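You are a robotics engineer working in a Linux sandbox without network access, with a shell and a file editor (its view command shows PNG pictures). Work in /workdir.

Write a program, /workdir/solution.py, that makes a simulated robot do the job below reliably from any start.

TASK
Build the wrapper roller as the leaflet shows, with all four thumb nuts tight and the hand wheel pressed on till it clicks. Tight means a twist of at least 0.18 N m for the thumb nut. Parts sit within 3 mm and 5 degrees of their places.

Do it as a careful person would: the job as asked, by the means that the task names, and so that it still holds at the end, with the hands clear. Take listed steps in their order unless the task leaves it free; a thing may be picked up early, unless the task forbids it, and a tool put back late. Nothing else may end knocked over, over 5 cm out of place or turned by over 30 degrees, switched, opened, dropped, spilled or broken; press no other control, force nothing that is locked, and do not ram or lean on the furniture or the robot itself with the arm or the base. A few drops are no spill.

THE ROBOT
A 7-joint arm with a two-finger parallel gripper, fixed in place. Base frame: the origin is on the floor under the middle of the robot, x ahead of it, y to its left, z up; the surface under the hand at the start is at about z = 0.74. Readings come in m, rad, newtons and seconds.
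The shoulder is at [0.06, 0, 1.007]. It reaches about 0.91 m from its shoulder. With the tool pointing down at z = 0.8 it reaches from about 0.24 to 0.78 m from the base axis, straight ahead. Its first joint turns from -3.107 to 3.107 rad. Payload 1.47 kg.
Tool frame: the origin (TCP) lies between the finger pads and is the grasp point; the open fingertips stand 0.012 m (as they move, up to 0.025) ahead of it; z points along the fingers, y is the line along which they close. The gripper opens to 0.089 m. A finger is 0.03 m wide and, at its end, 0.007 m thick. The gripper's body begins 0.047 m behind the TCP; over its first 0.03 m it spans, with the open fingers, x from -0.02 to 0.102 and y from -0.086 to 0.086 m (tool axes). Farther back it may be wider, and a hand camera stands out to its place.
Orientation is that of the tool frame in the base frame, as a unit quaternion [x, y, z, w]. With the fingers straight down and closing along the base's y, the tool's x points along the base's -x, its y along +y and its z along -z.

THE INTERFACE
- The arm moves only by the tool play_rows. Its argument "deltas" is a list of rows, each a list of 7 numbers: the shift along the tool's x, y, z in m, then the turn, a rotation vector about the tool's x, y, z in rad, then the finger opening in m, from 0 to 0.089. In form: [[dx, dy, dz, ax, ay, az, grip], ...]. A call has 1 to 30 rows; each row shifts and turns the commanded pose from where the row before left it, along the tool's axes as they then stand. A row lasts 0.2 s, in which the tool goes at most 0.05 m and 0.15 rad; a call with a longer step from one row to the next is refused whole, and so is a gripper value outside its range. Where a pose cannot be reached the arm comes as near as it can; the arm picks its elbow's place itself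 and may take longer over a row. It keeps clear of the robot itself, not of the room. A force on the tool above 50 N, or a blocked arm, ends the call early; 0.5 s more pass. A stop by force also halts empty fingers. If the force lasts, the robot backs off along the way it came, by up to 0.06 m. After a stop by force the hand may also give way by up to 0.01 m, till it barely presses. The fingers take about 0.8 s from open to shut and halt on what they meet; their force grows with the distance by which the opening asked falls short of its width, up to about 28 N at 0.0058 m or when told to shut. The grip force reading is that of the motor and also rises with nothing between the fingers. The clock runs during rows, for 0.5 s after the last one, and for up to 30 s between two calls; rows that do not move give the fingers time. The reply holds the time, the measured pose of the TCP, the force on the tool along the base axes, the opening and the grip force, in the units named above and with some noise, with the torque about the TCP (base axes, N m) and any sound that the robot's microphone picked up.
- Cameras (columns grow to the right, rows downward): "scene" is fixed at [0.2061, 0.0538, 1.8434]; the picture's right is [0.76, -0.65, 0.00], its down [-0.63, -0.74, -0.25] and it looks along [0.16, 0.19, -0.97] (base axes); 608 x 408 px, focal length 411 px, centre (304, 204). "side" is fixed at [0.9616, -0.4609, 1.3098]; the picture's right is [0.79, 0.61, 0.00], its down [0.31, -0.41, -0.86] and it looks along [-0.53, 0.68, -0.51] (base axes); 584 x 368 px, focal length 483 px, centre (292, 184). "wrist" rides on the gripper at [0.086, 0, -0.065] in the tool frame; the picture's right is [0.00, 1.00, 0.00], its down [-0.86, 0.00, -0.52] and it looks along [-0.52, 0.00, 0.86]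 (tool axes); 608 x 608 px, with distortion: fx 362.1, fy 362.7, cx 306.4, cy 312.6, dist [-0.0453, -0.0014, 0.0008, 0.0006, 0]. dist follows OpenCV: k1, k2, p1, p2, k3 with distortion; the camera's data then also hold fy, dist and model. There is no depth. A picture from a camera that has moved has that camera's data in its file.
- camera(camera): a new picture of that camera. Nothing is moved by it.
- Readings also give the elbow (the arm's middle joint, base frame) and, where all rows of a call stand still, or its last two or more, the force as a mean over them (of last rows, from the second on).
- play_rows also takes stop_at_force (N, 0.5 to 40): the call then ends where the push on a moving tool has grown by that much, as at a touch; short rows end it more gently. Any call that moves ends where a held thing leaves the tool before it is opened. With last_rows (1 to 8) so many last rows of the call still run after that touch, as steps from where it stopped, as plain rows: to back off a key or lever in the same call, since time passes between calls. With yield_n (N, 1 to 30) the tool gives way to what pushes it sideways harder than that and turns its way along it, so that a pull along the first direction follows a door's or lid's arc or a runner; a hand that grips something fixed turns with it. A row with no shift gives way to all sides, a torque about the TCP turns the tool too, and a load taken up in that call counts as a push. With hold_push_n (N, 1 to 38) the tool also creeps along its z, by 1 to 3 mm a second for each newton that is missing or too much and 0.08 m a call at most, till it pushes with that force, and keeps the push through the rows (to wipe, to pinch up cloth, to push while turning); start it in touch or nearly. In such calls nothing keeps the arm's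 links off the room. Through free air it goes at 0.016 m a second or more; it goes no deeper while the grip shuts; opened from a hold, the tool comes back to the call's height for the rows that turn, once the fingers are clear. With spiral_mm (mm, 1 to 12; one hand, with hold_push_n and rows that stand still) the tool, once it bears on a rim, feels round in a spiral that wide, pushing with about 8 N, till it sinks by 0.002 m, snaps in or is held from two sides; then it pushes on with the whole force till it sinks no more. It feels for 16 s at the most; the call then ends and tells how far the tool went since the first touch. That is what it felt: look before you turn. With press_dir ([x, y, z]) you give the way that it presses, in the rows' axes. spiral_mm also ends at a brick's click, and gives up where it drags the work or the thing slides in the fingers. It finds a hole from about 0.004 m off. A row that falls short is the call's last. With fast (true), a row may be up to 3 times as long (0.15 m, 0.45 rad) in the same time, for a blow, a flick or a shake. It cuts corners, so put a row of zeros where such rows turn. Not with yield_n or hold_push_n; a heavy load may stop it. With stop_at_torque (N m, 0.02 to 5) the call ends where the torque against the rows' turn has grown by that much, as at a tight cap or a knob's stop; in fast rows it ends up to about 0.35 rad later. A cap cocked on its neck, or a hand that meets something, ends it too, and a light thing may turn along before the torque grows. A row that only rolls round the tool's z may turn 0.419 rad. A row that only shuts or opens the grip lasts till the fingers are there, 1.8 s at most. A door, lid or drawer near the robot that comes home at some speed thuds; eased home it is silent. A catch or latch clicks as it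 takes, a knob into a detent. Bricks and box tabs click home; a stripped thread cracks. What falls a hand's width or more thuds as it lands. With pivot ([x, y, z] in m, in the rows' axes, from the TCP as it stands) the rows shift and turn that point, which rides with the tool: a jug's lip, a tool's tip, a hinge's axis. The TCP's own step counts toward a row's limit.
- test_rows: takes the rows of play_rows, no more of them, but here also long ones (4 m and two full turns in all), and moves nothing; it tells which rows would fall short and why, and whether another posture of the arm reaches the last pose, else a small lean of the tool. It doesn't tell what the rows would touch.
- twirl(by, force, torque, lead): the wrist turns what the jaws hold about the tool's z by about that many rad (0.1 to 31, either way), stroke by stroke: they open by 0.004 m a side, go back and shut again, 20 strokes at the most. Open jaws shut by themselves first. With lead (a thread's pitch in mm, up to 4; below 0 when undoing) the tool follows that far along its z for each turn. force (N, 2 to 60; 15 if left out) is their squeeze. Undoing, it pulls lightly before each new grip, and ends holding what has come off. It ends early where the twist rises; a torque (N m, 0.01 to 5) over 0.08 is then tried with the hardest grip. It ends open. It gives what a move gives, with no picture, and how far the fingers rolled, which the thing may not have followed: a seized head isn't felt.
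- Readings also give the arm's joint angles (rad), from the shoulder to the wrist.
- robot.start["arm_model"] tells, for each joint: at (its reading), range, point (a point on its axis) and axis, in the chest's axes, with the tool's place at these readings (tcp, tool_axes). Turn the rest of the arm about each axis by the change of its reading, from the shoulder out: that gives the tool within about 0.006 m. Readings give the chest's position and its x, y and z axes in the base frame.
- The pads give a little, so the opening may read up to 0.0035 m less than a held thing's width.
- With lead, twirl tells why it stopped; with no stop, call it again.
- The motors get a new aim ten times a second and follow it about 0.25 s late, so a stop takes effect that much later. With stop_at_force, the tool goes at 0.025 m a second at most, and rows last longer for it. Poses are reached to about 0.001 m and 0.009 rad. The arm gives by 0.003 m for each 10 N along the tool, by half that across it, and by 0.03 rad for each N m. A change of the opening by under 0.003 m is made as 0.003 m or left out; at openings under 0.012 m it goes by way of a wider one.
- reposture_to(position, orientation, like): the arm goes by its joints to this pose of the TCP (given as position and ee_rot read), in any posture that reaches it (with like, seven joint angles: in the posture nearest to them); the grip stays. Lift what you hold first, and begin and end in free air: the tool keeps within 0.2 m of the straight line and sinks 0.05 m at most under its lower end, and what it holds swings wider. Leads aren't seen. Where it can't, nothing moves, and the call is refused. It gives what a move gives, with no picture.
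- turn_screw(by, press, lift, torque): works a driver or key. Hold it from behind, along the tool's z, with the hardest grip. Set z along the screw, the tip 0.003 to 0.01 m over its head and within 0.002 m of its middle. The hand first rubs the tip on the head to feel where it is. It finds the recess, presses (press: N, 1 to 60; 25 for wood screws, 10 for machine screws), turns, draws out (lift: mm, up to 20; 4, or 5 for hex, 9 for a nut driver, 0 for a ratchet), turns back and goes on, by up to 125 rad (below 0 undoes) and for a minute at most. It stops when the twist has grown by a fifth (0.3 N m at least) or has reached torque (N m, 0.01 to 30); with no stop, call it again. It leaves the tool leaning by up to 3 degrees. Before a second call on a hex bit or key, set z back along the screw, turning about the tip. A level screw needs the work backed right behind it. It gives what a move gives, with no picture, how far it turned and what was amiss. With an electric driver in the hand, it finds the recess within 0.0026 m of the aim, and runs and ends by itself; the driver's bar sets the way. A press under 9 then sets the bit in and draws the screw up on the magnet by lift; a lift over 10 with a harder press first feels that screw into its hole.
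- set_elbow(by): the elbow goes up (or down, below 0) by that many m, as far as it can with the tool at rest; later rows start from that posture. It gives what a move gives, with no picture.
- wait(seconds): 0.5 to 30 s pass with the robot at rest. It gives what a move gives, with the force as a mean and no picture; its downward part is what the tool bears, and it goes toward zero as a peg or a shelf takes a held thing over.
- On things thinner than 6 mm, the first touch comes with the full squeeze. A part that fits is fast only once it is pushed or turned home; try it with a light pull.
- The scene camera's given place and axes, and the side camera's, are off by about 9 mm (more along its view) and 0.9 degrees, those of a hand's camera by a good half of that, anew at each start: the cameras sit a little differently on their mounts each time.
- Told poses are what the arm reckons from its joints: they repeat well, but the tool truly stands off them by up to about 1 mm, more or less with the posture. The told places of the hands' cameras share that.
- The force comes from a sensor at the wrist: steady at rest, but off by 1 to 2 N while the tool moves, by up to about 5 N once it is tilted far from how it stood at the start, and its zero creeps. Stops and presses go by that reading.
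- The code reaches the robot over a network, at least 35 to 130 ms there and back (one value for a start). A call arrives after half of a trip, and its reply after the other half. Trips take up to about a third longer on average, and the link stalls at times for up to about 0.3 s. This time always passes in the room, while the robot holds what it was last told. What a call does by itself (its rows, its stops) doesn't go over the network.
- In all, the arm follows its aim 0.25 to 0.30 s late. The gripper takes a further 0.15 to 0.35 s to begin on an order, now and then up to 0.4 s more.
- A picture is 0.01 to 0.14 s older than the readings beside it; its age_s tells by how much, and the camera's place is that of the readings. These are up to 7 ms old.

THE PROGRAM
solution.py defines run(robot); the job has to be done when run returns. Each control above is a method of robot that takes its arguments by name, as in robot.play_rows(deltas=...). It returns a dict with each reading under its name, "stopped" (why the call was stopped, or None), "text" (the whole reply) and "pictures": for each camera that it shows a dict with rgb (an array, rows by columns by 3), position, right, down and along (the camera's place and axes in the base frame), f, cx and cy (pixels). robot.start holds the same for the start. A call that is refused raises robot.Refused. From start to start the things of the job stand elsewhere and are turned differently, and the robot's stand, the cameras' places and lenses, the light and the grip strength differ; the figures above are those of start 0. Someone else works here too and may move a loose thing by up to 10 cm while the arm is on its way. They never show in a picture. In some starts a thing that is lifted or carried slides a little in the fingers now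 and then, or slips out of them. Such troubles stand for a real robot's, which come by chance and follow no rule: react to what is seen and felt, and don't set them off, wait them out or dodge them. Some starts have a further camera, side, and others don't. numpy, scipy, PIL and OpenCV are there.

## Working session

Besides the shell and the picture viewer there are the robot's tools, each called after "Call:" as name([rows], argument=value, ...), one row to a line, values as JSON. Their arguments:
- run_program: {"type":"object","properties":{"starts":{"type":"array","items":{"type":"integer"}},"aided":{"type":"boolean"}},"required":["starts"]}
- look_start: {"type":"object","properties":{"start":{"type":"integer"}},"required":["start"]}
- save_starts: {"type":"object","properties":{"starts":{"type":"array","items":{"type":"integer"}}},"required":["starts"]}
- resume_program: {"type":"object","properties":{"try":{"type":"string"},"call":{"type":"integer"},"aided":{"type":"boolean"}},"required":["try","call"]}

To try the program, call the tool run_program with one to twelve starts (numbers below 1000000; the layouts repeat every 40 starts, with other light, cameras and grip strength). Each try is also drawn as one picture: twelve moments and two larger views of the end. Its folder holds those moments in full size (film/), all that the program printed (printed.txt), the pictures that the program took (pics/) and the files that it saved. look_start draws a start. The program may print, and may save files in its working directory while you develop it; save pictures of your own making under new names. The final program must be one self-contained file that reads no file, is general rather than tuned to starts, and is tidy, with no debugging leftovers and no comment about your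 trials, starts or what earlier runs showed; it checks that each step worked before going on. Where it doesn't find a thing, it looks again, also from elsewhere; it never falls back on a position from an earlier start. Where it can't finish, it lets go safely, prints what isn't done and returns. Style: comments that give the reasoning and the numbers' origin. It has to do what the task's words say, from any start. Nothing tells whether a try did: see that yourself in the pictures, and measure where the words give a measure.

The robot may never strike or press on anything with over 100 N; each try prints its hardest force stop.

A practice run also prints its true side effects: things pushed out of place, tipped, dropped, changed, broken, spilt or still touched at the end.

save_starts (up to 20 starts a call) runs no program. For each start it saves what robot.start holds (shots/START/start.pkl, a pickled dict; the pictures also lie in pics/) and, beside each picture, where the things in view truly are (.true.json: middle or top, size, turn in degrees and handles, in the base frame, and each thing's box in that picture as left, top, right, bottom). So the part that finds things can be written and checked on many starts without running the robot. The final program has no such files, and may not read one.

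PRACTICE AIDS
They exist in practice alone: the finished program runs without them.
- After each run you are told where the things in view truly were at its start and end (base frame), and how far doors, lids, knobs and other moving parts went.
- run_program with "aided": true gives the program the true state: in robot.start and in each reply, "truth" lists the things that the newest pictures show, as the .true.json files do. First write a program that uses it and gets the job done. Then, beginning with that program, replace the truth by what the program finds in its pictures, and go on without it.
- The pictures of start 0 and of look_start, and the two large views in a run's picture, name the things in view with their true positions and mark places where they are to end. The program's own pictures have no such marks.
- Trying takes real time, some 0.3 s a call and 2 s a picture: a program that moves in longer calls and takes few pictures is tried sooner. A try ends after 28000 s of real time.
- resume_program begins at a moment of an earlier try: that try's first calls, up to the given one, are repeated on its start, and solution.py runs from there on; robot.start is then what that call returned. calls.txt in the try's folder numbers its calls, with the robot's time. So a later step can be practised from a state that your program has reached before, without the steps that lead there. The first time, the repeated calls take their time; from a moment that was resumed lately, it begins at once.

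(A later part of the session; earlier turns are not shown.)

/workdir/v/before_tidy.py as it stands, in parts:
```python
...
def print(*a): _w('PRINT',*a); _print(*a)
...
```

```bash
cd /workdir; ls runs/040_start34/pics | grep -c wrist.png; grep -n camera runs/040_start34/calls.txt | awk '{printf "%s@%s ", $1,$2}' | cut -c1-900
```

```text
135
6:6@9.8 10:10@13.9 15:15@19.4 19:19@23.5 24:24@28.8 28:28@32.8 32:32@39.1 37:37@44.6 42:42@49.9 47:47@56.8 52:52@62.1 57:57@78.8 61:61@83.3 65:65@88.0 70:70@94.0 74:74@98.7 79:79@134.8 94:94@154.3 97:97@158.7 117:117@204.9 122:122@214.4 126:126@221.6 131:131@234.8 135:135@239.4 140:140@245.4 144:144@250.1 149:149@289.0 153:153@293.2 157:157@297.4 162:162@302.7 166:166@306.7 170:170@311.0 174:174@318.6 178:178@322.8 183:183@328.2 188:188@333.7 193:193@339.1 197:197@373.0 201:201@377.9 206:206@383.3 210:210@388.2 215:215@393.6 219:219@398.2 224:224@407.4 228:228@411.6 233:233@417.1 238:238@422.6 242:242@426.9 247:247@464.2 264:264@487.2 273:273@504.0 277:277@509.3 281:281@514.9 285:285@520.8 289:289@526.3 295:295@552.9 311:311@573.3 314:314@577.6 331:331@602.1 337:337@613.5 342:342@626.9 360:360@678.7 363:363@683.0 384:384@732.1 393:393@747.7 397:397@753.2 401:401@758.7 405:405@764.8 409:4
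```

View /workdir/runs/040_start34/film.png

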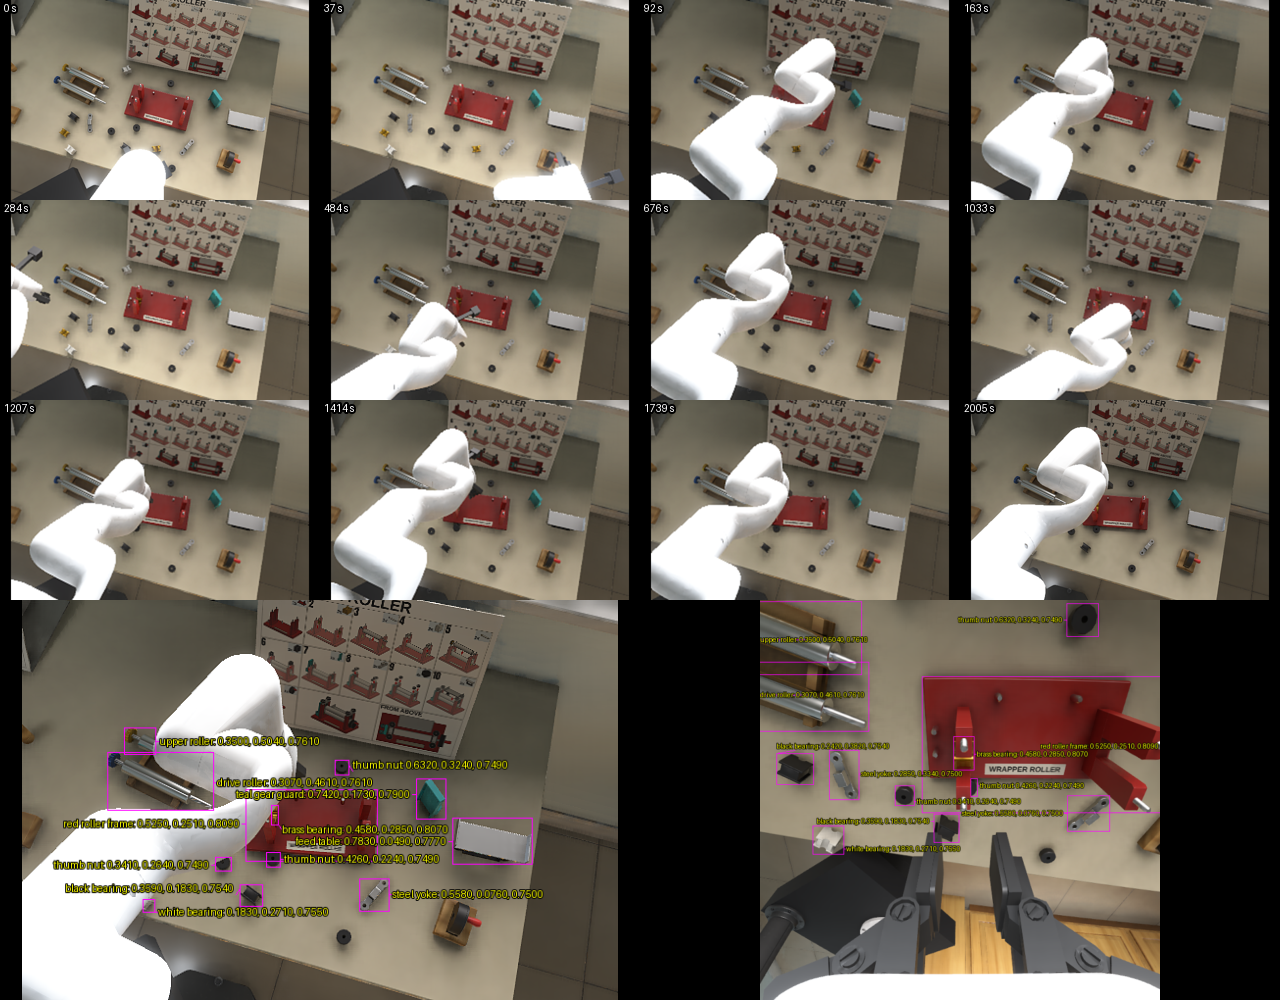

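```bash
cd /workdir; md5sum solution.py v/final_a.py; grep -n "def inspect" -A75 src/*.py | head -140
```

```text
9fb77cab006361bcb91c9ee4845010f4  solution.py
9fb77cab006361bcb91c9ee4845010f4  v/final_a.py
src/48_scout.py:239:    def inspect(self, thing):
src/48_scout.py-240-        """Looks at a part that was let go at its seat, from where most of it shows.
src/48_scout.py-241-        Returns how far it is out of place, or None if it is not to be seen."""
src/48_scout.py-242-        sight = self.sight
src/48_scout.py-243-
src/48_scout.py-244-        def in_view(tool):
src/48_scout.py-245-            view = copy.copy(self.view)
src/48_scout.py-246-            view.tool, view.fingers = tool, finger_shape(WIDEST)
src/48_scout.py-247-            return sight.edges(thing, view)[3].sum()
src/48_scout.py-248-
src/48_scout.py-249-        self.set_fingers(WIDEST)
src/48_scout.py-250-        eyes = [tool for distance in (150, 220) for tool in self.planner.eyes(
src/48_scout.py-251-            thing.middle(), distance + thing.shape.radius, (-20, 0, 15), range(40, 321, 20))]
src/48_scout.py-252-        eyes.sort(key=in_view, reverse=True)
src/48_scout.py-253-        out = thing.kind.entry / norm(thing.kind.entry)
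src/48_scout.py-254-        spread, views, offset = np.r_[0.7 + 4 * out, 0.03, 0.03, 0.03], [], None
src/48_scout.py-255-        while eyes and len(views) < 3:
src/48_scout.py-256-            # One view leaves the distance open, so in doubt others from elsewhere are added.
src/48_scout.py-257-            views.append(self.look(eyes[0]))
src/48_scout.py-258-            eyes = [tool for tool in eyes if tool[:3, 0] @ self.view.tool[:3, 0] < 0.5]
src/48_scout.py-259-            self.see_frame(views)
src/48_scout.py-260-            seated, axes = thing.pose, rigid(self.frame.pose[:3, :3], thing.middle())
src/48_scout.py-261-            home = sight.best_fit(thing, views, [seated], spread, (4, 3, 2, 2), axes), thing.pose
src/48_scout.py-262-            starts = [shifted(seated, d * axes[:3, :3] @ out) for d in steps(4, norm(thing.kind.entry), 4)]
src/48_scout.py-263-            proud = sight.best_fit(thing, views, starts, spread, (4, 3, 2, 2), axes), thing.pose
src/48_scout.py-264-            support, thing.pose = proud if proud[0] > home[0] + 0.1 else home
src/48_scout.py-265-            offset = norm(thing.middle() - axes[:3, 3]) if support > 0.33 else None
src/48_scout.py-266-            if offset is not None and offset < 2:
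src/48_scout.py-267-                break
src/48_scout.py-268-        if offset is not None and offset < IN_PLACE:
src/48_scout.py-269-            thing.pose = self.frame.pose @ thing.seat
src/48_scout.py-270-        return offset
```

```bash
cd /workdir; grep -n "class Job" -A260 src/50_job.py
```

```text
11:class Job(Scout):
12-    def __init__(self, robot):
13-        super().__init__(robot)
14-        self.placed = None      # the plan whose part was let go at the present seat
15-
16-    def choose(self, kind, seat):
17-        """Best a part goes straight to its seat; else it is set down where it is handier, up to
18-        six times, as one that lies upside down takes several; else a neighbour is cleared away."""
19-        planner, things = self.planner, sorted(self.loose([kind]), key=lambda t: t.relays)
20-        fresh = [t for t in things if t.relays < 6]
21-        plans = itertools.chain(
22-            (planner.direct(t, self.frame, seat, 1.5 if t.relays else 5) for t in things),
23-            (planner.relay(t, 5) for t in fresh),
24-            (planner.direct(t, self.frame, seat, 1.5) for t in things),
25-            (planner.relay(t, 1.5) for t in fresh),
26-            (planner.rescue(t) for t in fresh),
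27-            (planner.relay(t, 1.5, near) for near in (things[0].skin(), self.frame.skin())
28-             for t in self.loose() if t.kind is not kind and t.relays < 2 and cKDTree(near).query(t.middle())[0] < 90))
29-        plan = next(filter(None, plans), None)
30-        if not plan:
31-            raise Unfinished(f'no {kind.name} can be taken')
32-        return plan
33-
34-    def take(self, plan):
35-        """Looks at the part once more from 90 mm off, grips it and lifts it. If it lies over
36-        6 mm from where the hold was planned, the room for the fingers is no longer known."""
37-        arm, thing = self.arm, plan.thing
38-        self.set_fingers(plan.hold.width + plan.gape)
39-        expected = thing.middle()
40-        view = self.look(within_reach(plan.grasp() @ pose(z=-90)))
41-        support = self.sight.best_fit(thing, [view], [thing.pose], ON_TABLE)
42-        if support < 0.35 or norm(thing.middle() - expected) > 6:
43-            self.lose(thing)
44-            raise Setback(f'the {thing.kind.name} was not at its place')
45-        try:
46-            arm.move(plan.grasp() @ pose(z=-35), stop_at_force=8)
47-            arm.settle(plan.grasp() @ pose(z=-35))
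48-            self.grip(plan)
49-        except Setback:
50-            self.planner.failures.append(plan.grasp())
51-            self.lose(thing)
52-            raise
53-        arm.move(shifted(arm.aim, plan.way_out), step=10)
54-
55-    def grip(self, plan):
56-        """Stops of 4 to 8 N lie safely over the 2 N that the force reads wrong in motion."""
57-        self.arm.move(plan.grasp(), step=10, stop_at_force=6)
58-        self.arm.fingers(0)
59-        if not plan.hold.least < self.arm.opening < plan.hold.width + 4:
60-            raise Setback(f'the fingers missed the {plan.thing.kind.name}')
61-        self.held, self.arm.load = plan, self.arm.opening
62-
63-    def lower(self, goal, along, force, beyond=3):
64-        """Moves on till the touch; returns how far the tool stands short of the goal."""
65-        self.arm.feel(shifted(goal, beyond * along), step=5, stop_at_force=force)
66-        return (goal[:3, 3] - self.arm.pose[:3, 3]) @ along
67-
68-    def release(self, gape):
69-        width, self.arm.load, self.held = self.arm.load, 0, None
70-        self.arm.fingers(width + gape)
71-
72-    def set_down(self, plan):
73-        """Lets the part go on the table. It may rock or fall over there, so it is looked at anew."""
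74-        self.held, thing = plan, plan.thing
75-        self.see_load(self.look(within_reach(shifted(plan.release(), 30 * UP))))
76-        self.lower(plan.release(), -UP, 4)
77-        self.release(GAPE)
78-        thing.pose, thing.stand, thing.unsure = plan.goal, None, True
79-        thing.relays += 1
80-        self.arm.move(self.arm.aim @ pose(z=-35), step=15)
81-
82-    def put_away(self):
83-        plan = self.held
84-        self.set_down(self.planner.put_away(plan.thing, Hold(inv(plan.in_hand), plan.hold.point, plan.hold.width, 0)))
85-
86-    def insert(self, plan):
87-        """Lines the part up over its seat, by two looks at it and the frame together."""
88-        arm, kind = self.arm, plan.thing.kind
89-        entry, boxes = self.frame.pose[:3, :3] @ kind.entry, hand_boxes(plan.hold.width + 1)
90-        plan.tries += 1
91-        self.go(within_reach(shifted(plan.release(), entry + 25 * UP)))
92-        for _ in range(2):
93-            view = self.look()
94-            self.see_frame([view])
95-            # Half the room and reach that were planned for will do.
96-            if self.see_load(view) < 0.33 or not self.planner.built(plan.thing).merit(
97-                    [shifted(plan.release(), d) for d in (plan.early * UP, entry)], boxes, 2, SPARE_REACH / 2):
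98-                raise Setback(f'the {kind.name} has slid too far in the fingers')
99-            arm.move(shifted(plan.release(), entry), step=10, stop_at_force=6)
100-        arm.settle(shifted(plan.release(), entry))
101-        self.push_home(plan)
102-
103-    def push_home(self, plan):
104-        """Where the part catches on a rim, a spiral finds the way in. The wheel is a push fit:
105-        it is pressed harder each time till it clicks, aimed beyond its seat by what the arm gives."""
106-        arm, kind = self.arm, plan.thing.kind
107-        along = -self.frame.pose[:3, :3] @ kind.entry / norm(kind.entry)
108-        goal, arm.heard = shifted(plan.release(), plan.early * UP), ''
109-        for force in (12, 16, 20) if kind is WHEEL else (8, 8, 10):
110-            short = self.lower(goal, along, force, force / 2 if kind is WHEEL else 0 if plan.early else 3)
111-            if short >= kind.slack and 'snap' not in arm.heard:
112-                arm.spiral(along)
113-                short = (goal - arm.pose)[:3, 3] @ along
114-            if 'snap' in arm.heard if kind is WHEEL else short < kind.slack:
115-                break
116-        else:
117-            # What does not come out again under a light pull is let go and looked at.
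118-            if arm.feel(shifted(arm.aim, (short + plan.early - norm(kind.entry)) * along), step=3, stop_at_force=8):
119-                raise Setback(f'the {kind.name} did not go home')
120-        # Less room is left beside the feed table than beside the others.
121-        self.release(3.5 if kind is FEED else 6)
122-        self.place(plan)
123-        arm.move(shifted(arm.aim, (40 if kind is WHEEL else kind.entry[2] + 12) * UP), step=15)
124-
125-    def place(self, plan):
126-        self.placed, plan.thing.seat, plan.thing.pose = plan, plan.goal, self.frame.pose @ plan.goal
127-
128-    def push_again(self, plan):
129-        """Grips a part that stands proud of its seat, high enough to bring it all the way home."""
130-        plan.in_hand = plan.as_taken = inv(shifted(plan.grasp(), plan.early * UP)) @ plan.thing.pose
131-        plan.early = 0
132-        self.set_fingers(plan.hold.width + 6)
133-        self.go(shifted(plan.grasp(), 45 * UP))
134-        self.grip(plan)
135-        self.placed = plan.thing.seat = None
136-        self.push_home(plan)
137-
138-    def over_stud(self, nut, tips, heading):
139-        """The tool's pose with the fingertips `tips` mm over the table, when shut on the 26 mm knob."""
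140-        return downward(apply(self.frame.pose, [*nut.seat[:2, 3], tips + tip_length(26)]), heading)
141-
142-    def tighten(self, nut):
143-        """Twirls the nut down, two turns at a time. The fingertips stay 2 mm over
144-        the yoke's block, which leaves them 4 mm of the nut at the end. A twirl also
145-        stalls where a finger meets something, so the twist is measured once more. If the pads
146-        slip in that, two further stalls at the full twist, each higher up, are proof enough."""
147-        arm, tips, heading, stalls = self.arm, 139.8, azimuth_of(nut.middle()) + np.pi, 0
148-        self.set_fingers(38)
149-        self.go(self.over_stud(nut, 160, heading))
150-        for _ in range(9):
151-            arm.move(*arc(polar(arm.aim), polar(self.over_stud(nut, tips, heading))), step=10)
152-            arm.settle(self.over_stud(nut, tips, heading))
153-            stop = arm.twirl(4 * np.pi, TWIST)
154-            arm.fingers(max(arm.grip, 38))
155-            arm.unwind()
156-            if 'nothing' in stop:
157-                tips -= 1.5
158-            elif stop:
159-                stalls += 'torque' in stop
160-                nut.seat[2, 3], nut.tight = NUT_DOWN, stalls > 2 or self.is_tight(nut)
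161-                if nut.tight:
162-                    return arm.move(shifted(arm.aim, 35 * UP), step=15)
163-                tips += 0.7
164-        raise Setback('a thumb nut did not come tight')
165-
166-    def is_tight(self, nut):
167-        """Measures the twist with a deep grip, for which there is room beside the yoke's block
168-        as long as the fingers close within 13 degrees of the rollers' axis. They turn through
169-        those 26 degrees in ten steps."""
170-        arm = self.arm
171-        heading = min(yaw_of(self.frame.pose) + np.radians([103, 283]),
172-                      key=lambda h: abs(polar(self.over_stud(nut, 142, h))[5] + 0.2))
173-        arm.fingers(38)
174-        arm.move(*arc(polar(arm.aim), polar(self.over_stud(nut, 142, heading))))
175-        arm.settle(self.over_stud(nut, 142, heading))
176-        arm.move(self.over_stud(nut, 133.5, heading), step=5, stop_at_force=5)
177-        zero = arm.reply['ft_torque'][2]
178-        arm.fingers(0)
179-        for _ in range(10):
180-            arm.move(arm.aim @ spin([0, 0, 0.045]))
181-            arm.rest()
182-            tight = arm.reply['ft_torque'][2] - zero > TIGHT
183-            if tight:
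184-                break
185-        arm.fingers(38)
186-        arm.move(shifted(arm.aim, 9 * UP), step=5)
187-        return tight
188-
189-    def draw_frame_in(self):
190-        """Hooks the fingertips behind the plate and slides the frame within reach.
191-        Parts that lie in its way are cleared first."""
192-        arm, frame = self.arm, self.frame
193-        hook, pull = self.planner.pull(frame)
194-        swept = np.vstack([frame.skin() + share * pull for share in (0, 0.5, 1)])
195-        for thing in self.loose():
196-            plan = patch(swept).depth(thing.skin()).max() > -10 and self.planner.relay(thing, 1.5, swept)
197-            if plan and thing.relays < 2:
198-                self.take(plan)
199-                return self.set_down(plan)
200-        self.set_fingers(HOOK_OPENING)
201-        self.see_frame([self.look(within_reach(shifted(hook, 90 * UP)))])
202-        hook, pull = self.planner.pull(frame)
203-        arm.move(shifted(hook, 25 * UP), stop_at_force=8)
204-        arm.settle(shifted(hook, 25 * UP))
205-        arm.move(hook, step=5, stop_at_force=5)
206-        # The stretched arm gives by 10 mm and rides up on the plate, so strokes are short.
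207-        way, stroke = pull / norm(pull), min(norm(pull), 16)
208-        arm.feel(shifted(hook, (17 + 1.3 * stroke) * way), step=3, stop_at_force=35)
209-        frame.pose = shifted(frame.pose, stroke * way)
210-        arm.move(shifted(arm.aim, -18 * way + 6 * UP), step=5)
211-        arm.move(shifted(arm.aim, 90 * UP), step=15)
212-        self.see_frame([self.look()])
213-
214-    def back_off(self):
215-        """After a setback: notes a loss, and gets the hand into free air."""
216-        arm, plan = self.arm, self.held
217-        if plan and not arm.load:
218-            self.held, thing = None, plan.follow(arm.pose)
219-            if plan.frame and norm((arm.pose - plan.release())[:2, 3]) < 10:
220-                self.place(plan)
221-            else:
222-                self.lose(thing)
223-        elif not plan:
224-            arm.fingers(max(arm.grip, arm.opening + 6))
225-        if arm.pose[2, 3] < TABLE + 200:
226-            arm.feel(within_reach(shifted(arm.aim, 40 * UP)), step=10)
227-
228-    def advance(self, kind, seat):
229-        """Does what a step needs next, as things stand; True once it is seen to be done."""
230-        if self.held:
231-            if self.held.frame and self.held.tries < 2:
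232-                self.insert(self.held)
233-            else:
234-                self.planner.failures.append(self.held.release())
235-                self.put_away()
236-        elif self.placed:
237-            thing = self.placed.thing
238-            offset = self.inspect(thing)
239-            if offset is None:
240-                self.placed = None
241-                self.lose(thing)
242-            elif kind is NUT and not (thing.tight and offset < IN_PLACE):
243-                self.tighten(thing)
244-            elif offset >= IN_PLACE:
245-                self.push_again(self.placed)
246-            else:
247-                self.placed = None
248-                return True
249-        elif self.lost_at is not None or not self.loose([kind]):
250-            self.search(kind)
251-        elif any(t.unsure for t in self.loose([kind])):
252-            self.examine(next(t for t in self.loose([kind]) if t.unsure))
253-        elif reach_to_nuts(self.frame.pose) < SPARE_REACH and self.planner.pull(self.frame):
254-            self.draw_frame_in()
255-        else:
256-            plan = self.choose(kind, seat)
257-            self.take(plan)
258-            if not plan.frame:
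259-                self.set_down(plan)
260-        return False
261-
262-    def build_in(self, kind, seat):
263-        """A step takes three or four rounds, and each setback about as many more."""
264-        troubled, self.shams = False, []
265-        for _ in range(40):
266-            try:
267-                if troubled:
268-                    troubled = False
269-                    self.back_off()
270-                if self.advance(kind, seat):
271-                    return
```

```bash
cd /workdir; python3 -c "
from PIL import Image
import glob
fs=sorted(glob.glob('runs/040_start34/pics/*wrist.png'))
print([f.split('/')[-1] for f in fs[14:26]])
W=Image.new('RGB',(608*3,608*2))
sel=[f for f in fs if int(f.split('/')[-1][:3]) in (18,19,20,21,22,23)]
for i,f in enumerate(sel[:6]):
    W.paste(Image.open(f),(608*(i%3),608*(i//3)))
W.save('/tmp/m34.png')
"; sed -n 100,132p runs/040_start34/calls.txt | cut -c1-220; cat runs/040_start34/printed.txt | head -40
```

```text
['078_wrist.png', '084_wrist.png', '089_wrist.png', '095_wrist.png', '1004_wrist.png', '1010_wrist.png', '1026_wrist.png', '1029_wrist.png', '113_wrist.png', '116_wrist.png', '139_wrist.png', '145_wrist.png']
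100 162.8 s play_rows
101 163.9 s wait
102 164.7 s play_rows
103 165.8 s wait
104 166.6 s play_rows
105 167.7 s wait
106 168.5 s play_rows
107 169.9 s play_rows
108 192.3 s play_rows
109 193.9 s play_rows
110 195.9 s play_rows
111 196.7 s play_rows
112 198.3 s play_rows
113 201.9 s play_rows
114 203.0 s reposture_to
115 203.8 s play_rows
116 204.8 s wait
117 204.9 s camera
118 210.3 s play_rows
119 212.5 s play_rows
120 213.3 s play_rows
121 214.3 s wait
122 214.4 s camera
123 219.7 s play_rows
124 220.5 s play_rows
125 221.6 s wait
126 221.6 s camera
127 229.0 s play_rows
128 232.8 s play_rows
129 233.6 s play_rows
130 234.7 s wait
131 234.8 s camera
132 237.5 s play_rows
Setback: the brass bearing did not go home
Setback: the brass bearing did not go home
Setback: the brass bearing did not go home
Setback: the brass bearing did not go home
Setback: the brass bearing did not go home
Setback: the brass bearing did not go home
Setback: the brass bearing did not go home
Setback: the brass bearing did not go home
Setback: the brass bearing did not go home
Setback: the brass bearing did not go home
Stopped: the brass bearing could not be built in. Not done: brass bearing, brass bearing, drive roller, white bearing, white bearing, upper roller, black bearing, black bearing, gear guard, yoke, yoke, thumb nut, thumb nut, thumb nut, thumb nut, feed table, hand wheel.
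```

View /tmp/m34.png

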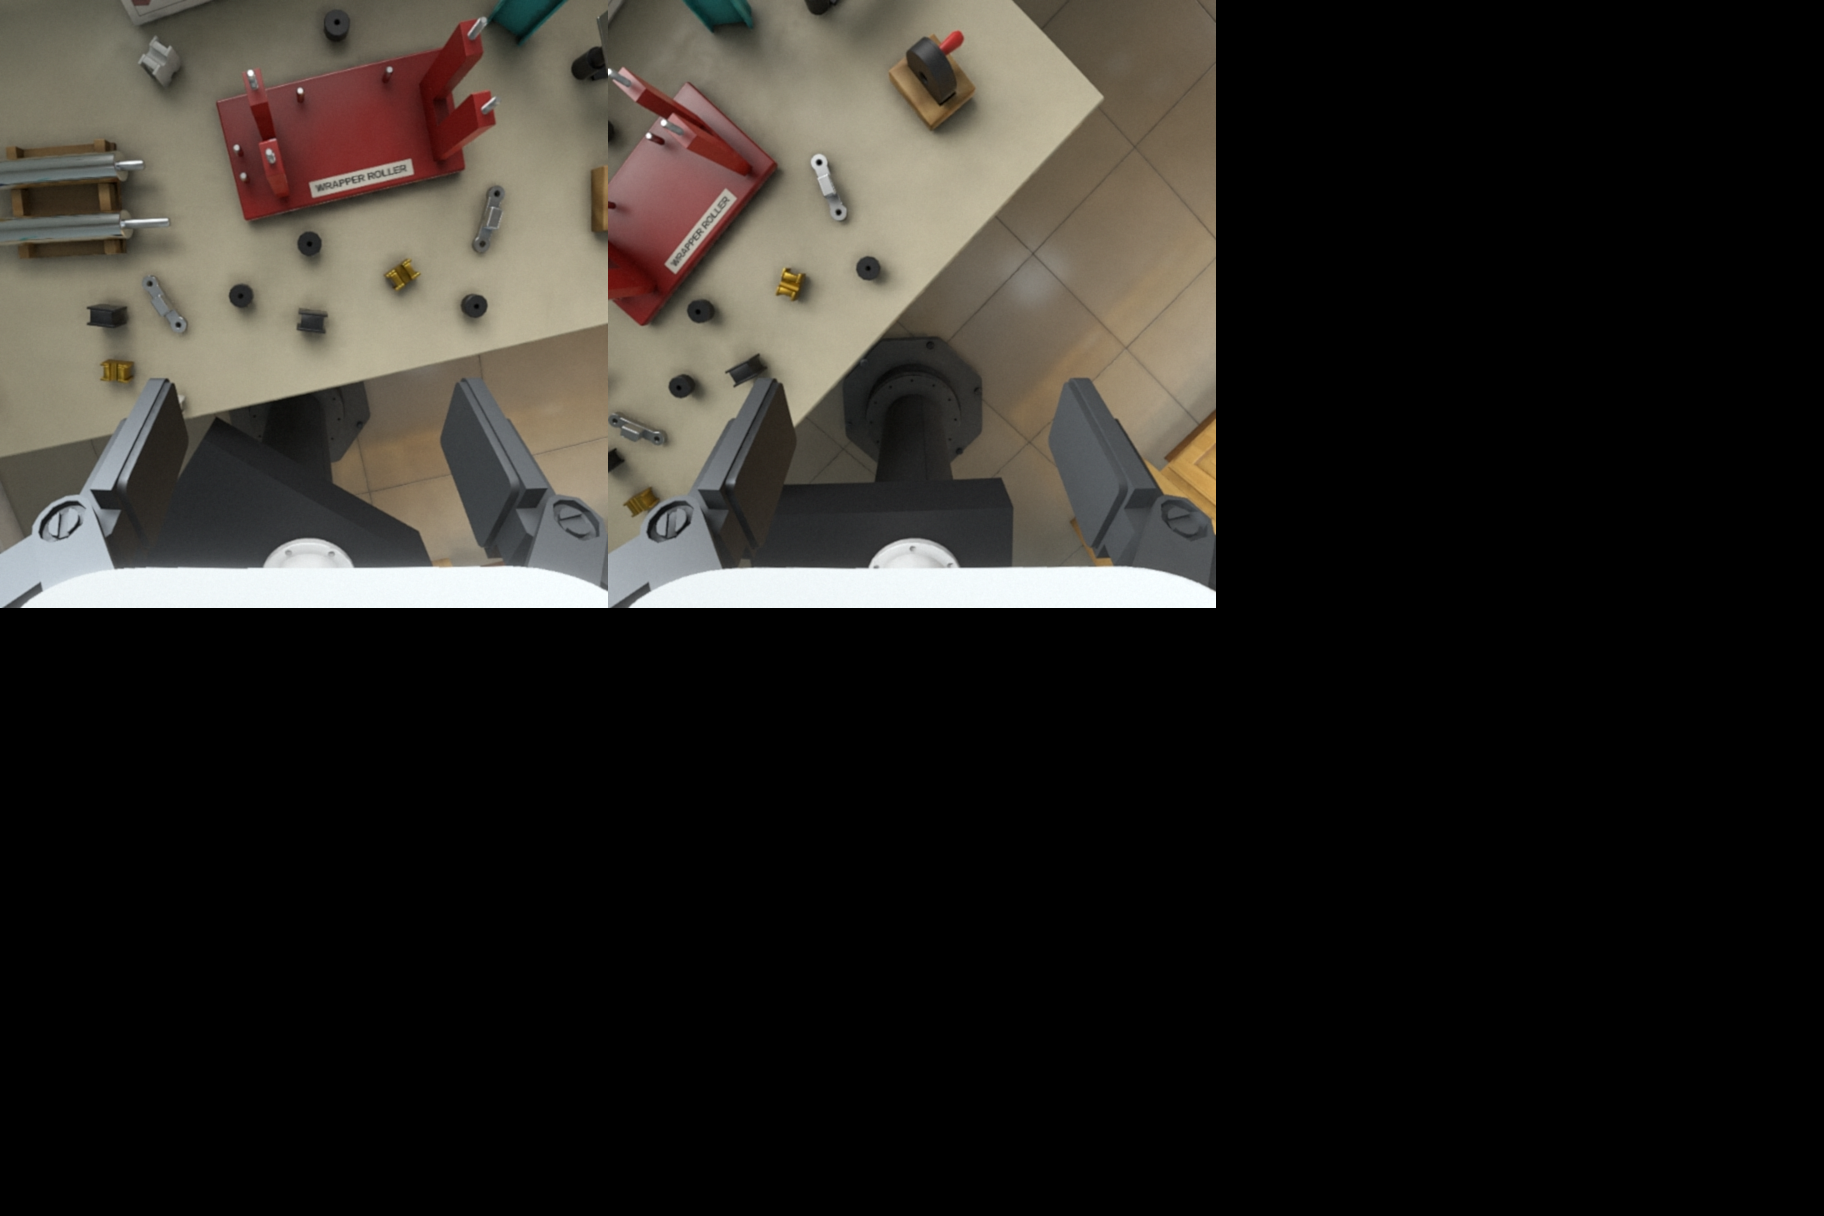

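```bash
cd /workdir; sed -n 1,238p src/48_scout.py; sed -n 271,320p src/50_job.py
```

```text
# --------------------------------------------------------------------------
# Looking round
# --------------------------------------------------------------------------

# The pads fix a held part across the fingers; along them it can slide and swing.
IN_HAND = np.array([4, 0.4, 4, 0.005, 0.15, 0.008])
AS_TAKEN = np.array([0.7, 0.3, 0.7, 0.005, 0.02, 0.008])
# The arm's own error of about 1 mm shows as a shift of the frame.
FRAME_SPREAD = np.array([2, 2, 0.7, 1e-4, 1e-4, 0.01])
IN_PLACE = 2.7          # mm; 3 are allowed


def camera_pose(picture):
    axes = Rotation.from_matrix(np.c_[picture['right'], picture['down'], picture['along']])
    return rigid(axes.as_matrix(), 1e3 * np.array(picture['position']))


class Scout:
    """Moves the wrist camera about and keeps track of where everything is."""

    def __init__(self, robot):
        self.robot, self.arm = robot, Arm(robot)
        self.sight = Sight(inv(self.arm.pose) @ camera_pose(robot.start['pictures']['wrist']))
        self.planner = Planner(self.sight)
        self.frame = self.view = None
        self.held = None        # the plan whose part is in the hand
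        self.lost_at = None     # where a part has gone missing
        self.shams = []         # where, in this step, a near look found no part after all

    def go(self, goal):
        load = self.held and self.held.follow(self.arm.aim)
        self.arm.travel(self.planner.route(self.arm.aim, goal, self.arm.opening, load), goal)

    def set_fingers(self, opening):
        """Rises first, till the empty fingers have room to move."""
        if opening != self.arm.grip:
            around = self.planner.obstacles()
            tools = (within_reach(shifted(self.arm.aim, z * UP)) for z in range(15, 200, 15))
            if around.room(self.arm.aim, SWEEP) < 8:
                self.arm.move(next((tool for tool in tools if around.room(tool, SWEEP) > 8), self.arm.aim))
            self.arm.fingers(opening)

    def look(self, tool=None):
        if tool is not None:
            self.go(tool)
        self.arm.rest()
        picture = self.robot.camera(camera='wrist')['pictures']['wrist']
        self.view = View(picture, camera_pose(picture) @ inv(self.sight.told_mount), self.arm.opening)
        if self.held:
            self.held.follow(self.view.tool)
        return self.view

    def ring(self, radius, azimuths, tilt):
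        """Views from 400 mm over the table, along a circle round the robot."""
        views = []
        for azimuth in azimuths:
            tool = downward([0, 0, 0], azimuth + np.pi, np.radians(tilt))
            eye = apply(pose(*SHOULDER[:2], TABLE + 400, azimuth), [radius, 0, 0])
            views.append(self.look(shifted(tool, eye - apply(tool, self.sight.mount[:3, 3]))))
        return views

    def overview(self, offset):
        """An inner ring over the whole table, an outer one round the red frame. Neighbouring
        views lie 250 mm apart and take in over 600 mm, so each place shows in two at least."""
        views = self.ring(420, np.radians(offset + np.arange(100, -71, -34)), -22)
        centre = self.frame.middle() if self.frame else self.sight.middle_of('red', views)
        return views + self.ring(600, azimuth_of(centre) + np.radians(offset + np.arange(-42, 55, 24)), -26)

    def views_of(self, target, distance, headings, tilts=(0, -10, 10, -20, 20, -30, -40)):
        """A view from each heading, from farther off where there is no room."""
        eyes = [next((tool for more in (0, 35, 70, 110)
                      for tool in self.planner.eyes(target, distance + more, tilts, [heading])), None)
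                for heading in headings]
        return [self.look(tool) for tool in eyes if tool is not None]

    def loose(self, kinds=PARTS):
        return [t for t in self.sight.things if t.kind in kinds and t.seat is None]

    def lacking(self, kind):
        return kind.count - sum(t.kind is kind for t in self.sight.things)

    def survey(self):
        """Finds the frame, learns from it how the camera really sits, then finds the parts."""
        sight, views = self.sight, []
        self.set_fingers(WIDEST)
        self.arm.unwind()
        for offset in (0, -15):
            views += self.overview(offset)
            self.frame = sight.find_frame(views)
            if self.frame:
                break
        else:
            raise Unfinished('the frame was not found')
        self.frame.seat = pose()
        sight.things.append(self.frame)
        sight.things += sight.find(LEAFLET, views, 1.15 * self.frame.middle(), 300, colour=0.08)[:1]
        sight.fit(self.frame, views + self.views_of(self.frame.pose[:3, 3] + 60 * UP, 240, (300, 240, 180, 120, 60)),
                  LEVEL, WIDE_SEARCH[1:], calibrate=True)
        for again in (False, True):
            if again and any(map(self.lacking, PARTS)):
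                views += self.overview(-15)
            for kind in filter(self.lacking, PARTS):
                for thing in sight.find(kind, views, 0.9 * self.frame.middle(), 560)[:self.lacking(kind)]:
                    thing.stand = kind.stand and Thing(Kind('stand', 1, None, kind.stand), thing.pose)
                    sight.things += filter(None, [thing, thing.stand])
        laid_out = np.vstack([t.skin() for t in sight.things if t.kind is not LEAFLET])
        self.planner.patch = patch(laid_out)
        self.planner.strangers = sight.strangers(views, patch(np.vstack([laid_out, [0, 0, 0]])))

    def lose(self, thing):
        self.sight.things.remove(thing)
        self.lost_at = np.r_[thing.middle()[:2], TABLE]

    def take_stock(self, views, centre, reach):
        """Checks the loose parts of which enough is in view, as a falling one may
        have knocked them. Then looks for all that lack, however they lie."""
        sight, doubtful = self.sight, []
        for thing in self.loose():
            if sum(sight.edges(thing, view)[3].sum() for view in views) > 60:
                was, middle = thing.pose, thing.middle()
                if sight.best_fit(thing, views, [was], reaches=(4, 3, 2, 2)) < 0.45:
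                    thing.pose = was
                    sight.things.remove(thing)
                    doubtful.append(thing)
                thing.unsure |= norm(thing.middle() - middle) > 3
        for kind in filter(self.lacking, PARTS):
            stances, plate = kind.stances + [kind.stance] * bool(kind.stand), (self.frame.middle(), 170)
            # On the table, on the 14 mm plate, or with one end on each.
            self.take_in(
                sight.find(kind, views, centre, reach, stances, lambda X: self.over_plate(X) < 0, least=0.35)
                + sight.find(kind, views, *plate, [shifted(T, 14 * UP) for T in stances],
                             lambda X: self.over_plate(X) > -3, least=0.35)
                + sight.find(kind, views, *plate, [P for T in stances for P in propped(kind.shape, T)],
                             lambda X: -kind.shape.radius < self.over_plate(X) < 0, ANYHOW, least=0.45))
        self.take_in(doubtful)
        for kind in filter(self.lacking, PARTS):
            self.take_in(sight.find_leaning(kind, views, centre, reach))

    def take_in(self, things):
        """Notes the best of the parts seen from afar, as many as lack. None counts under the leaflet, among
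        the room's other things, far from the work, or where two near looks have found nothing."""
        known, planner = self.sight.things, self.planner
        easel = np.vstack([NO_POINTS] + [t.skin() for t in known if t.kind is LEAFLET])
        for thing in sorted(things, key=lambda t: -t.support):
            middle = thing.middle()
            likely = ((norm(planner.strangers - middle, axis=1) > 18).all()
                      and (norm((easel - middle)[:, :2], axis=1) > 8).all()
                      and planner.patch.depth(middle[None])[0] > -200
                      and sum(norm(sham - middle) < 15 for sham in self.shams) < 2)
            if likely and self.lacking(thing.kind) and not any(map(thing.overlaps, known)):
                thing.unsure = True
                known.append(thing)

    def over_plate(self, point):
        """How far inside the rim of the frame's plate a point lies, seen from above."""
        return PLATE.depth(apply(inv(self.frame.pose), [point]))[0]

    def search(self, kind):
        """Looks round the place where a part went missing, then twice over the whole table.
        230 mm allow for one that was moved by 100 mm or has bounced."""
        if len(self.shams) > 5:
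            raise Unfinished(f'six near looks have found no {kind.name}')
        self.set_fingers(WIDEST)
        views = [] if self.lost_at is None else self.views_of(self.lost_at, 340, (280, 215, 145, 80))
        if views:
            self.take_stock(views, self.lost_at, 230)
        self.lost_at = None
        for offset in (0, -15):
            if self.lacking(kind):
                self.take_stock(self.overview(offset), 0.9 * self.frame.middle(), 560)
        if not self.loose([kind]):
            raise Unfinished(f'no {kind.name} was found')

    def examine(self, thing):
        """Near, slanting views settle how a part lies."""
        sight, kind, middle = self.sight, thing.kind, thing.middle()
        self.set_fingers(WIDEST)
        views = self.views_of(middle, 130 + 1.2 * thing.shape.radius, range(320, 0, -70), range(20, -31, -10))
        starts = [thing.pose]
        for T in [shifted(T, 14 * (self.over_plate(middle) > 0) * UP) for T in kind.stances]:
            starts += sight.candidates(kind, T, views, middle, 20 + thing.shape.radius / 2, 3)
            starts += [pose(*middle[:2], TABLE, yaw) @ pose(*-apply(T, thing.shape.middle)[:2]) @ T
                       for yaw in np.radians(range(0, 360, 30))]
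        sight.best_fit(thing, views, starts)
        level, support = thing.pose, sight.support(thing, views)
        if sight.fit_anyhow(thing, views, [level], 120 if support < 0.62 else 0) < support + 0.06:
            thing.pose = level
        # Turned over, a bearing differs only by its grooves, and the wheel by its handle.
        flips = [thing.pose @ spin(np.pi * axis, thing.shape.core) for axis in np.eye(4, 3, -1)]
        if sight.best_fit(thing, views, [T @ turn for T in flips for turn in kind.alike], reaches=()) < 0.48:
            self.shams.append(middle)
            self.lose(thing)
            raise Setback(f'the {kind.name} was not at its place')
        if not kind.stand:
            # Of the poses that look the same, the one in a listed stance is what the planner knows.
            ups = np.array(kind.stances)[:, 2, :3]
            thing.pose = max((thing.pose @ turn for turn in kind.alike), key=lambda T: (ups @ T[2, :3]).max().round(2))
        thing.unsure = False

    def see_frame(self, views):
        """Brings the frame's pose up to date; if it has been moved, finds it anew."""
        sight, frame = self.sight, self.frame
        level = pose(*frame.pose[:2, 3], TABLE, yaw_of(frame.pose))
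        moved = sight.best_fit(frame, views, [level], FRAME_SPREAD) < 0.4
        if moved:
            views = self.views_of(frame.middle(), 330, (260, 180, 100))
            starts = [T @ spin(turn * UP, frame.shape.middle) for turn in (0, np.pi)
                      for T in sight.candidates(FRAME, FRAME.stance, views, frame.middle(), 160, 2)]
            sight.best_fit(frame, views, [level] + starts, LEVEL, WIDE_SEARCH)
        for thing in sight.things:
            if thing.seat is not None:
                thing.pose = frame.pose @ thing.seat
        if moved:
            raise Setback('the frame was not at its place')

    def see_load(self, view):
        """Finds how the part sits in the fingers, and returns the support. One view tells
        its distance only to a few mm, so the pose in which it was taken counts unless
        another fits clearly better: the more so, the farther it would have slid."""
        plan, thing = self.held, self.held.thing
        axes, taken = view.tool @ pose(*plan.hold.point), view.tool @ plan.as_taken

        def trial(x, z, swing, spread=IN_HAND, toll=0.15):
            start = axes @ twist([x, 0, z, 0, swing, 0]) @ inv(axes) @ taken
            support = self.sight.best_fit(thing, [view], [start], spread, axes=axes)
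            way = norm(apply(thing.pose - taken, thing.shape.corners), axis=1).mean()
            return support - toll - 0.005 * way, (support, thing.pose)

        # It slides mostly the way that its weight pulls.
        down = -view.tool[2, [0, 2]]
        trials = [trial(*d * down, swing) for d in range(-5, 16, 5) for swing in (-0.3, 0, 0.3)]
        trials += [trial(x, z, 0) for x in (-5, 5) for z in (0, 6)] + [trial(0, 0, 0, AS_TAKEN, 0)]
        support, thing.pose = best(trials)[1]
        plan.in_hand = inv(view.tool) @ thing.pose
        return support

                    return
            except (Setback, self.robot.Refused) as setback:
                print(f'Setback: {setback}')
                troubled = True
        raise Unfinished(f'the {kind.name} could not be built in')

    def withdraw(self):
        """Sets down what the hand still holds, at a free place or else
        on whatever lies under it, and takes the hand clear."""
        arm, troubles = self.arm, contextlib.suppress(Setback, Unfinished, self.robot.Refused)
        with troubles:
            if arm.load:
                self.put_away()
        with troubles:
            if arm.load:
                self.lower(shifted(arm.aim, (TABLE - arm.aim[2, 3]) * UP), -UP, 4)
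                self.release(GAPE)
        with troubles:
            arm.feel(within_reach(shifted(arm.aim, 60 * UP)))


def run(robot):
    job, undone = Job(robot), list(STEPS)
    try:
        job.survey()
        while undone:
            job.build_in(*undone[0])
            undone.pop(0)
        print('The wrapper roller is built.')
    except Exception as reason:     # whatever it is, the hand has to be taken clear
        print(f"Stopped: {reason}. Not done: {', '.join(kind.name for kind, _ in undone)}.")
    job.withdraw()
```

```bash
cd /workdir; python3 -c "
from PIL import Image
import glob
fs=sorted(glob.glob('runs/040_start34/pics/*wrist.png'),key=lambda f:int(f.split('/')[-1].split('_')[0]))
print([f.split('/')[-1] for f in fs[14:30]])
W=Image.new('RGB',(608*3,608*2))
for i,f in enumerate(fs[18:24]):
    W.paste(Image.open(f),(608*(i%3),608*(i//3)))
W.save('/tmp/m34.png')
"; grep -n camera runs/040_start34/calls.txt | sed -n 15,30p; sed -n 84,116p runs/040_start34/calls.txt; ls runs/040_start34
```

```text
['078_wrist.png', '084_wrist.png', '089_wrist.png', '095_wrist.png', '113_wrist.png', '116_wrist.png', '139_wrist.png', '145_wrist.png', '149_wrist.png', '155_wrist.png', '159_wrist.png', '165_wrist.png', '169_wrist.png', '175_wrist.png', '179_wrist.png', '183_wrist.png']
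70:70 94.0 s camera
74:74 98.7 s camera
79:79 134.8 s camera
94:94 154.3 s camera
97:97 158.7 s camera
117:117 204.9 s camera
122:122 214.4 s camera
126:126 221.6 s camera
131:131 234.8 s camera
135:135 239.4 s camera
140:140 245.4 s camera
144:144 250.1 s camera
149:149 289.0 s camera
153:153 293.2 s camera
157:157 297.4 s camera
162:162 302.7 s camera
84 141.5 s play_rows
85 142.6 s wait
86 143.4 s play_rows
87 144.5 s wait
88 146.5 s play_rows
89 147.8 s play_rows
90 149.0 s play_rows
91 152.3 s play_rows
92 153.1 s play_rows
93 154.2 s wait
94 154.3 s camera
95 157.5 s play_rows
96 158.6 s wait
97 158.7 s camera
98 161.0 s play_rows
99 162.1 s wait
100 162.8 s play_rows
101 163.9 s wait
102 164.7 s play_rows
103 165.8 s wait
104 166.6 s play_rows
105 167.7 s wait
106 168.5 s play_rows
107 169.9 s play_rows
108 192.3 s play_rows
109 193.9 s play_rows
110 195.9 s play_rows
111 196.7 s play_rows
112 198.3 s play_rows
113 201.9 s play_rows
114 203.0 s reposture_to
115 203.8 s play_rows
116 204.8 s wait
calls.txt
film
film.png
pics
printed.txt
solution.py
```

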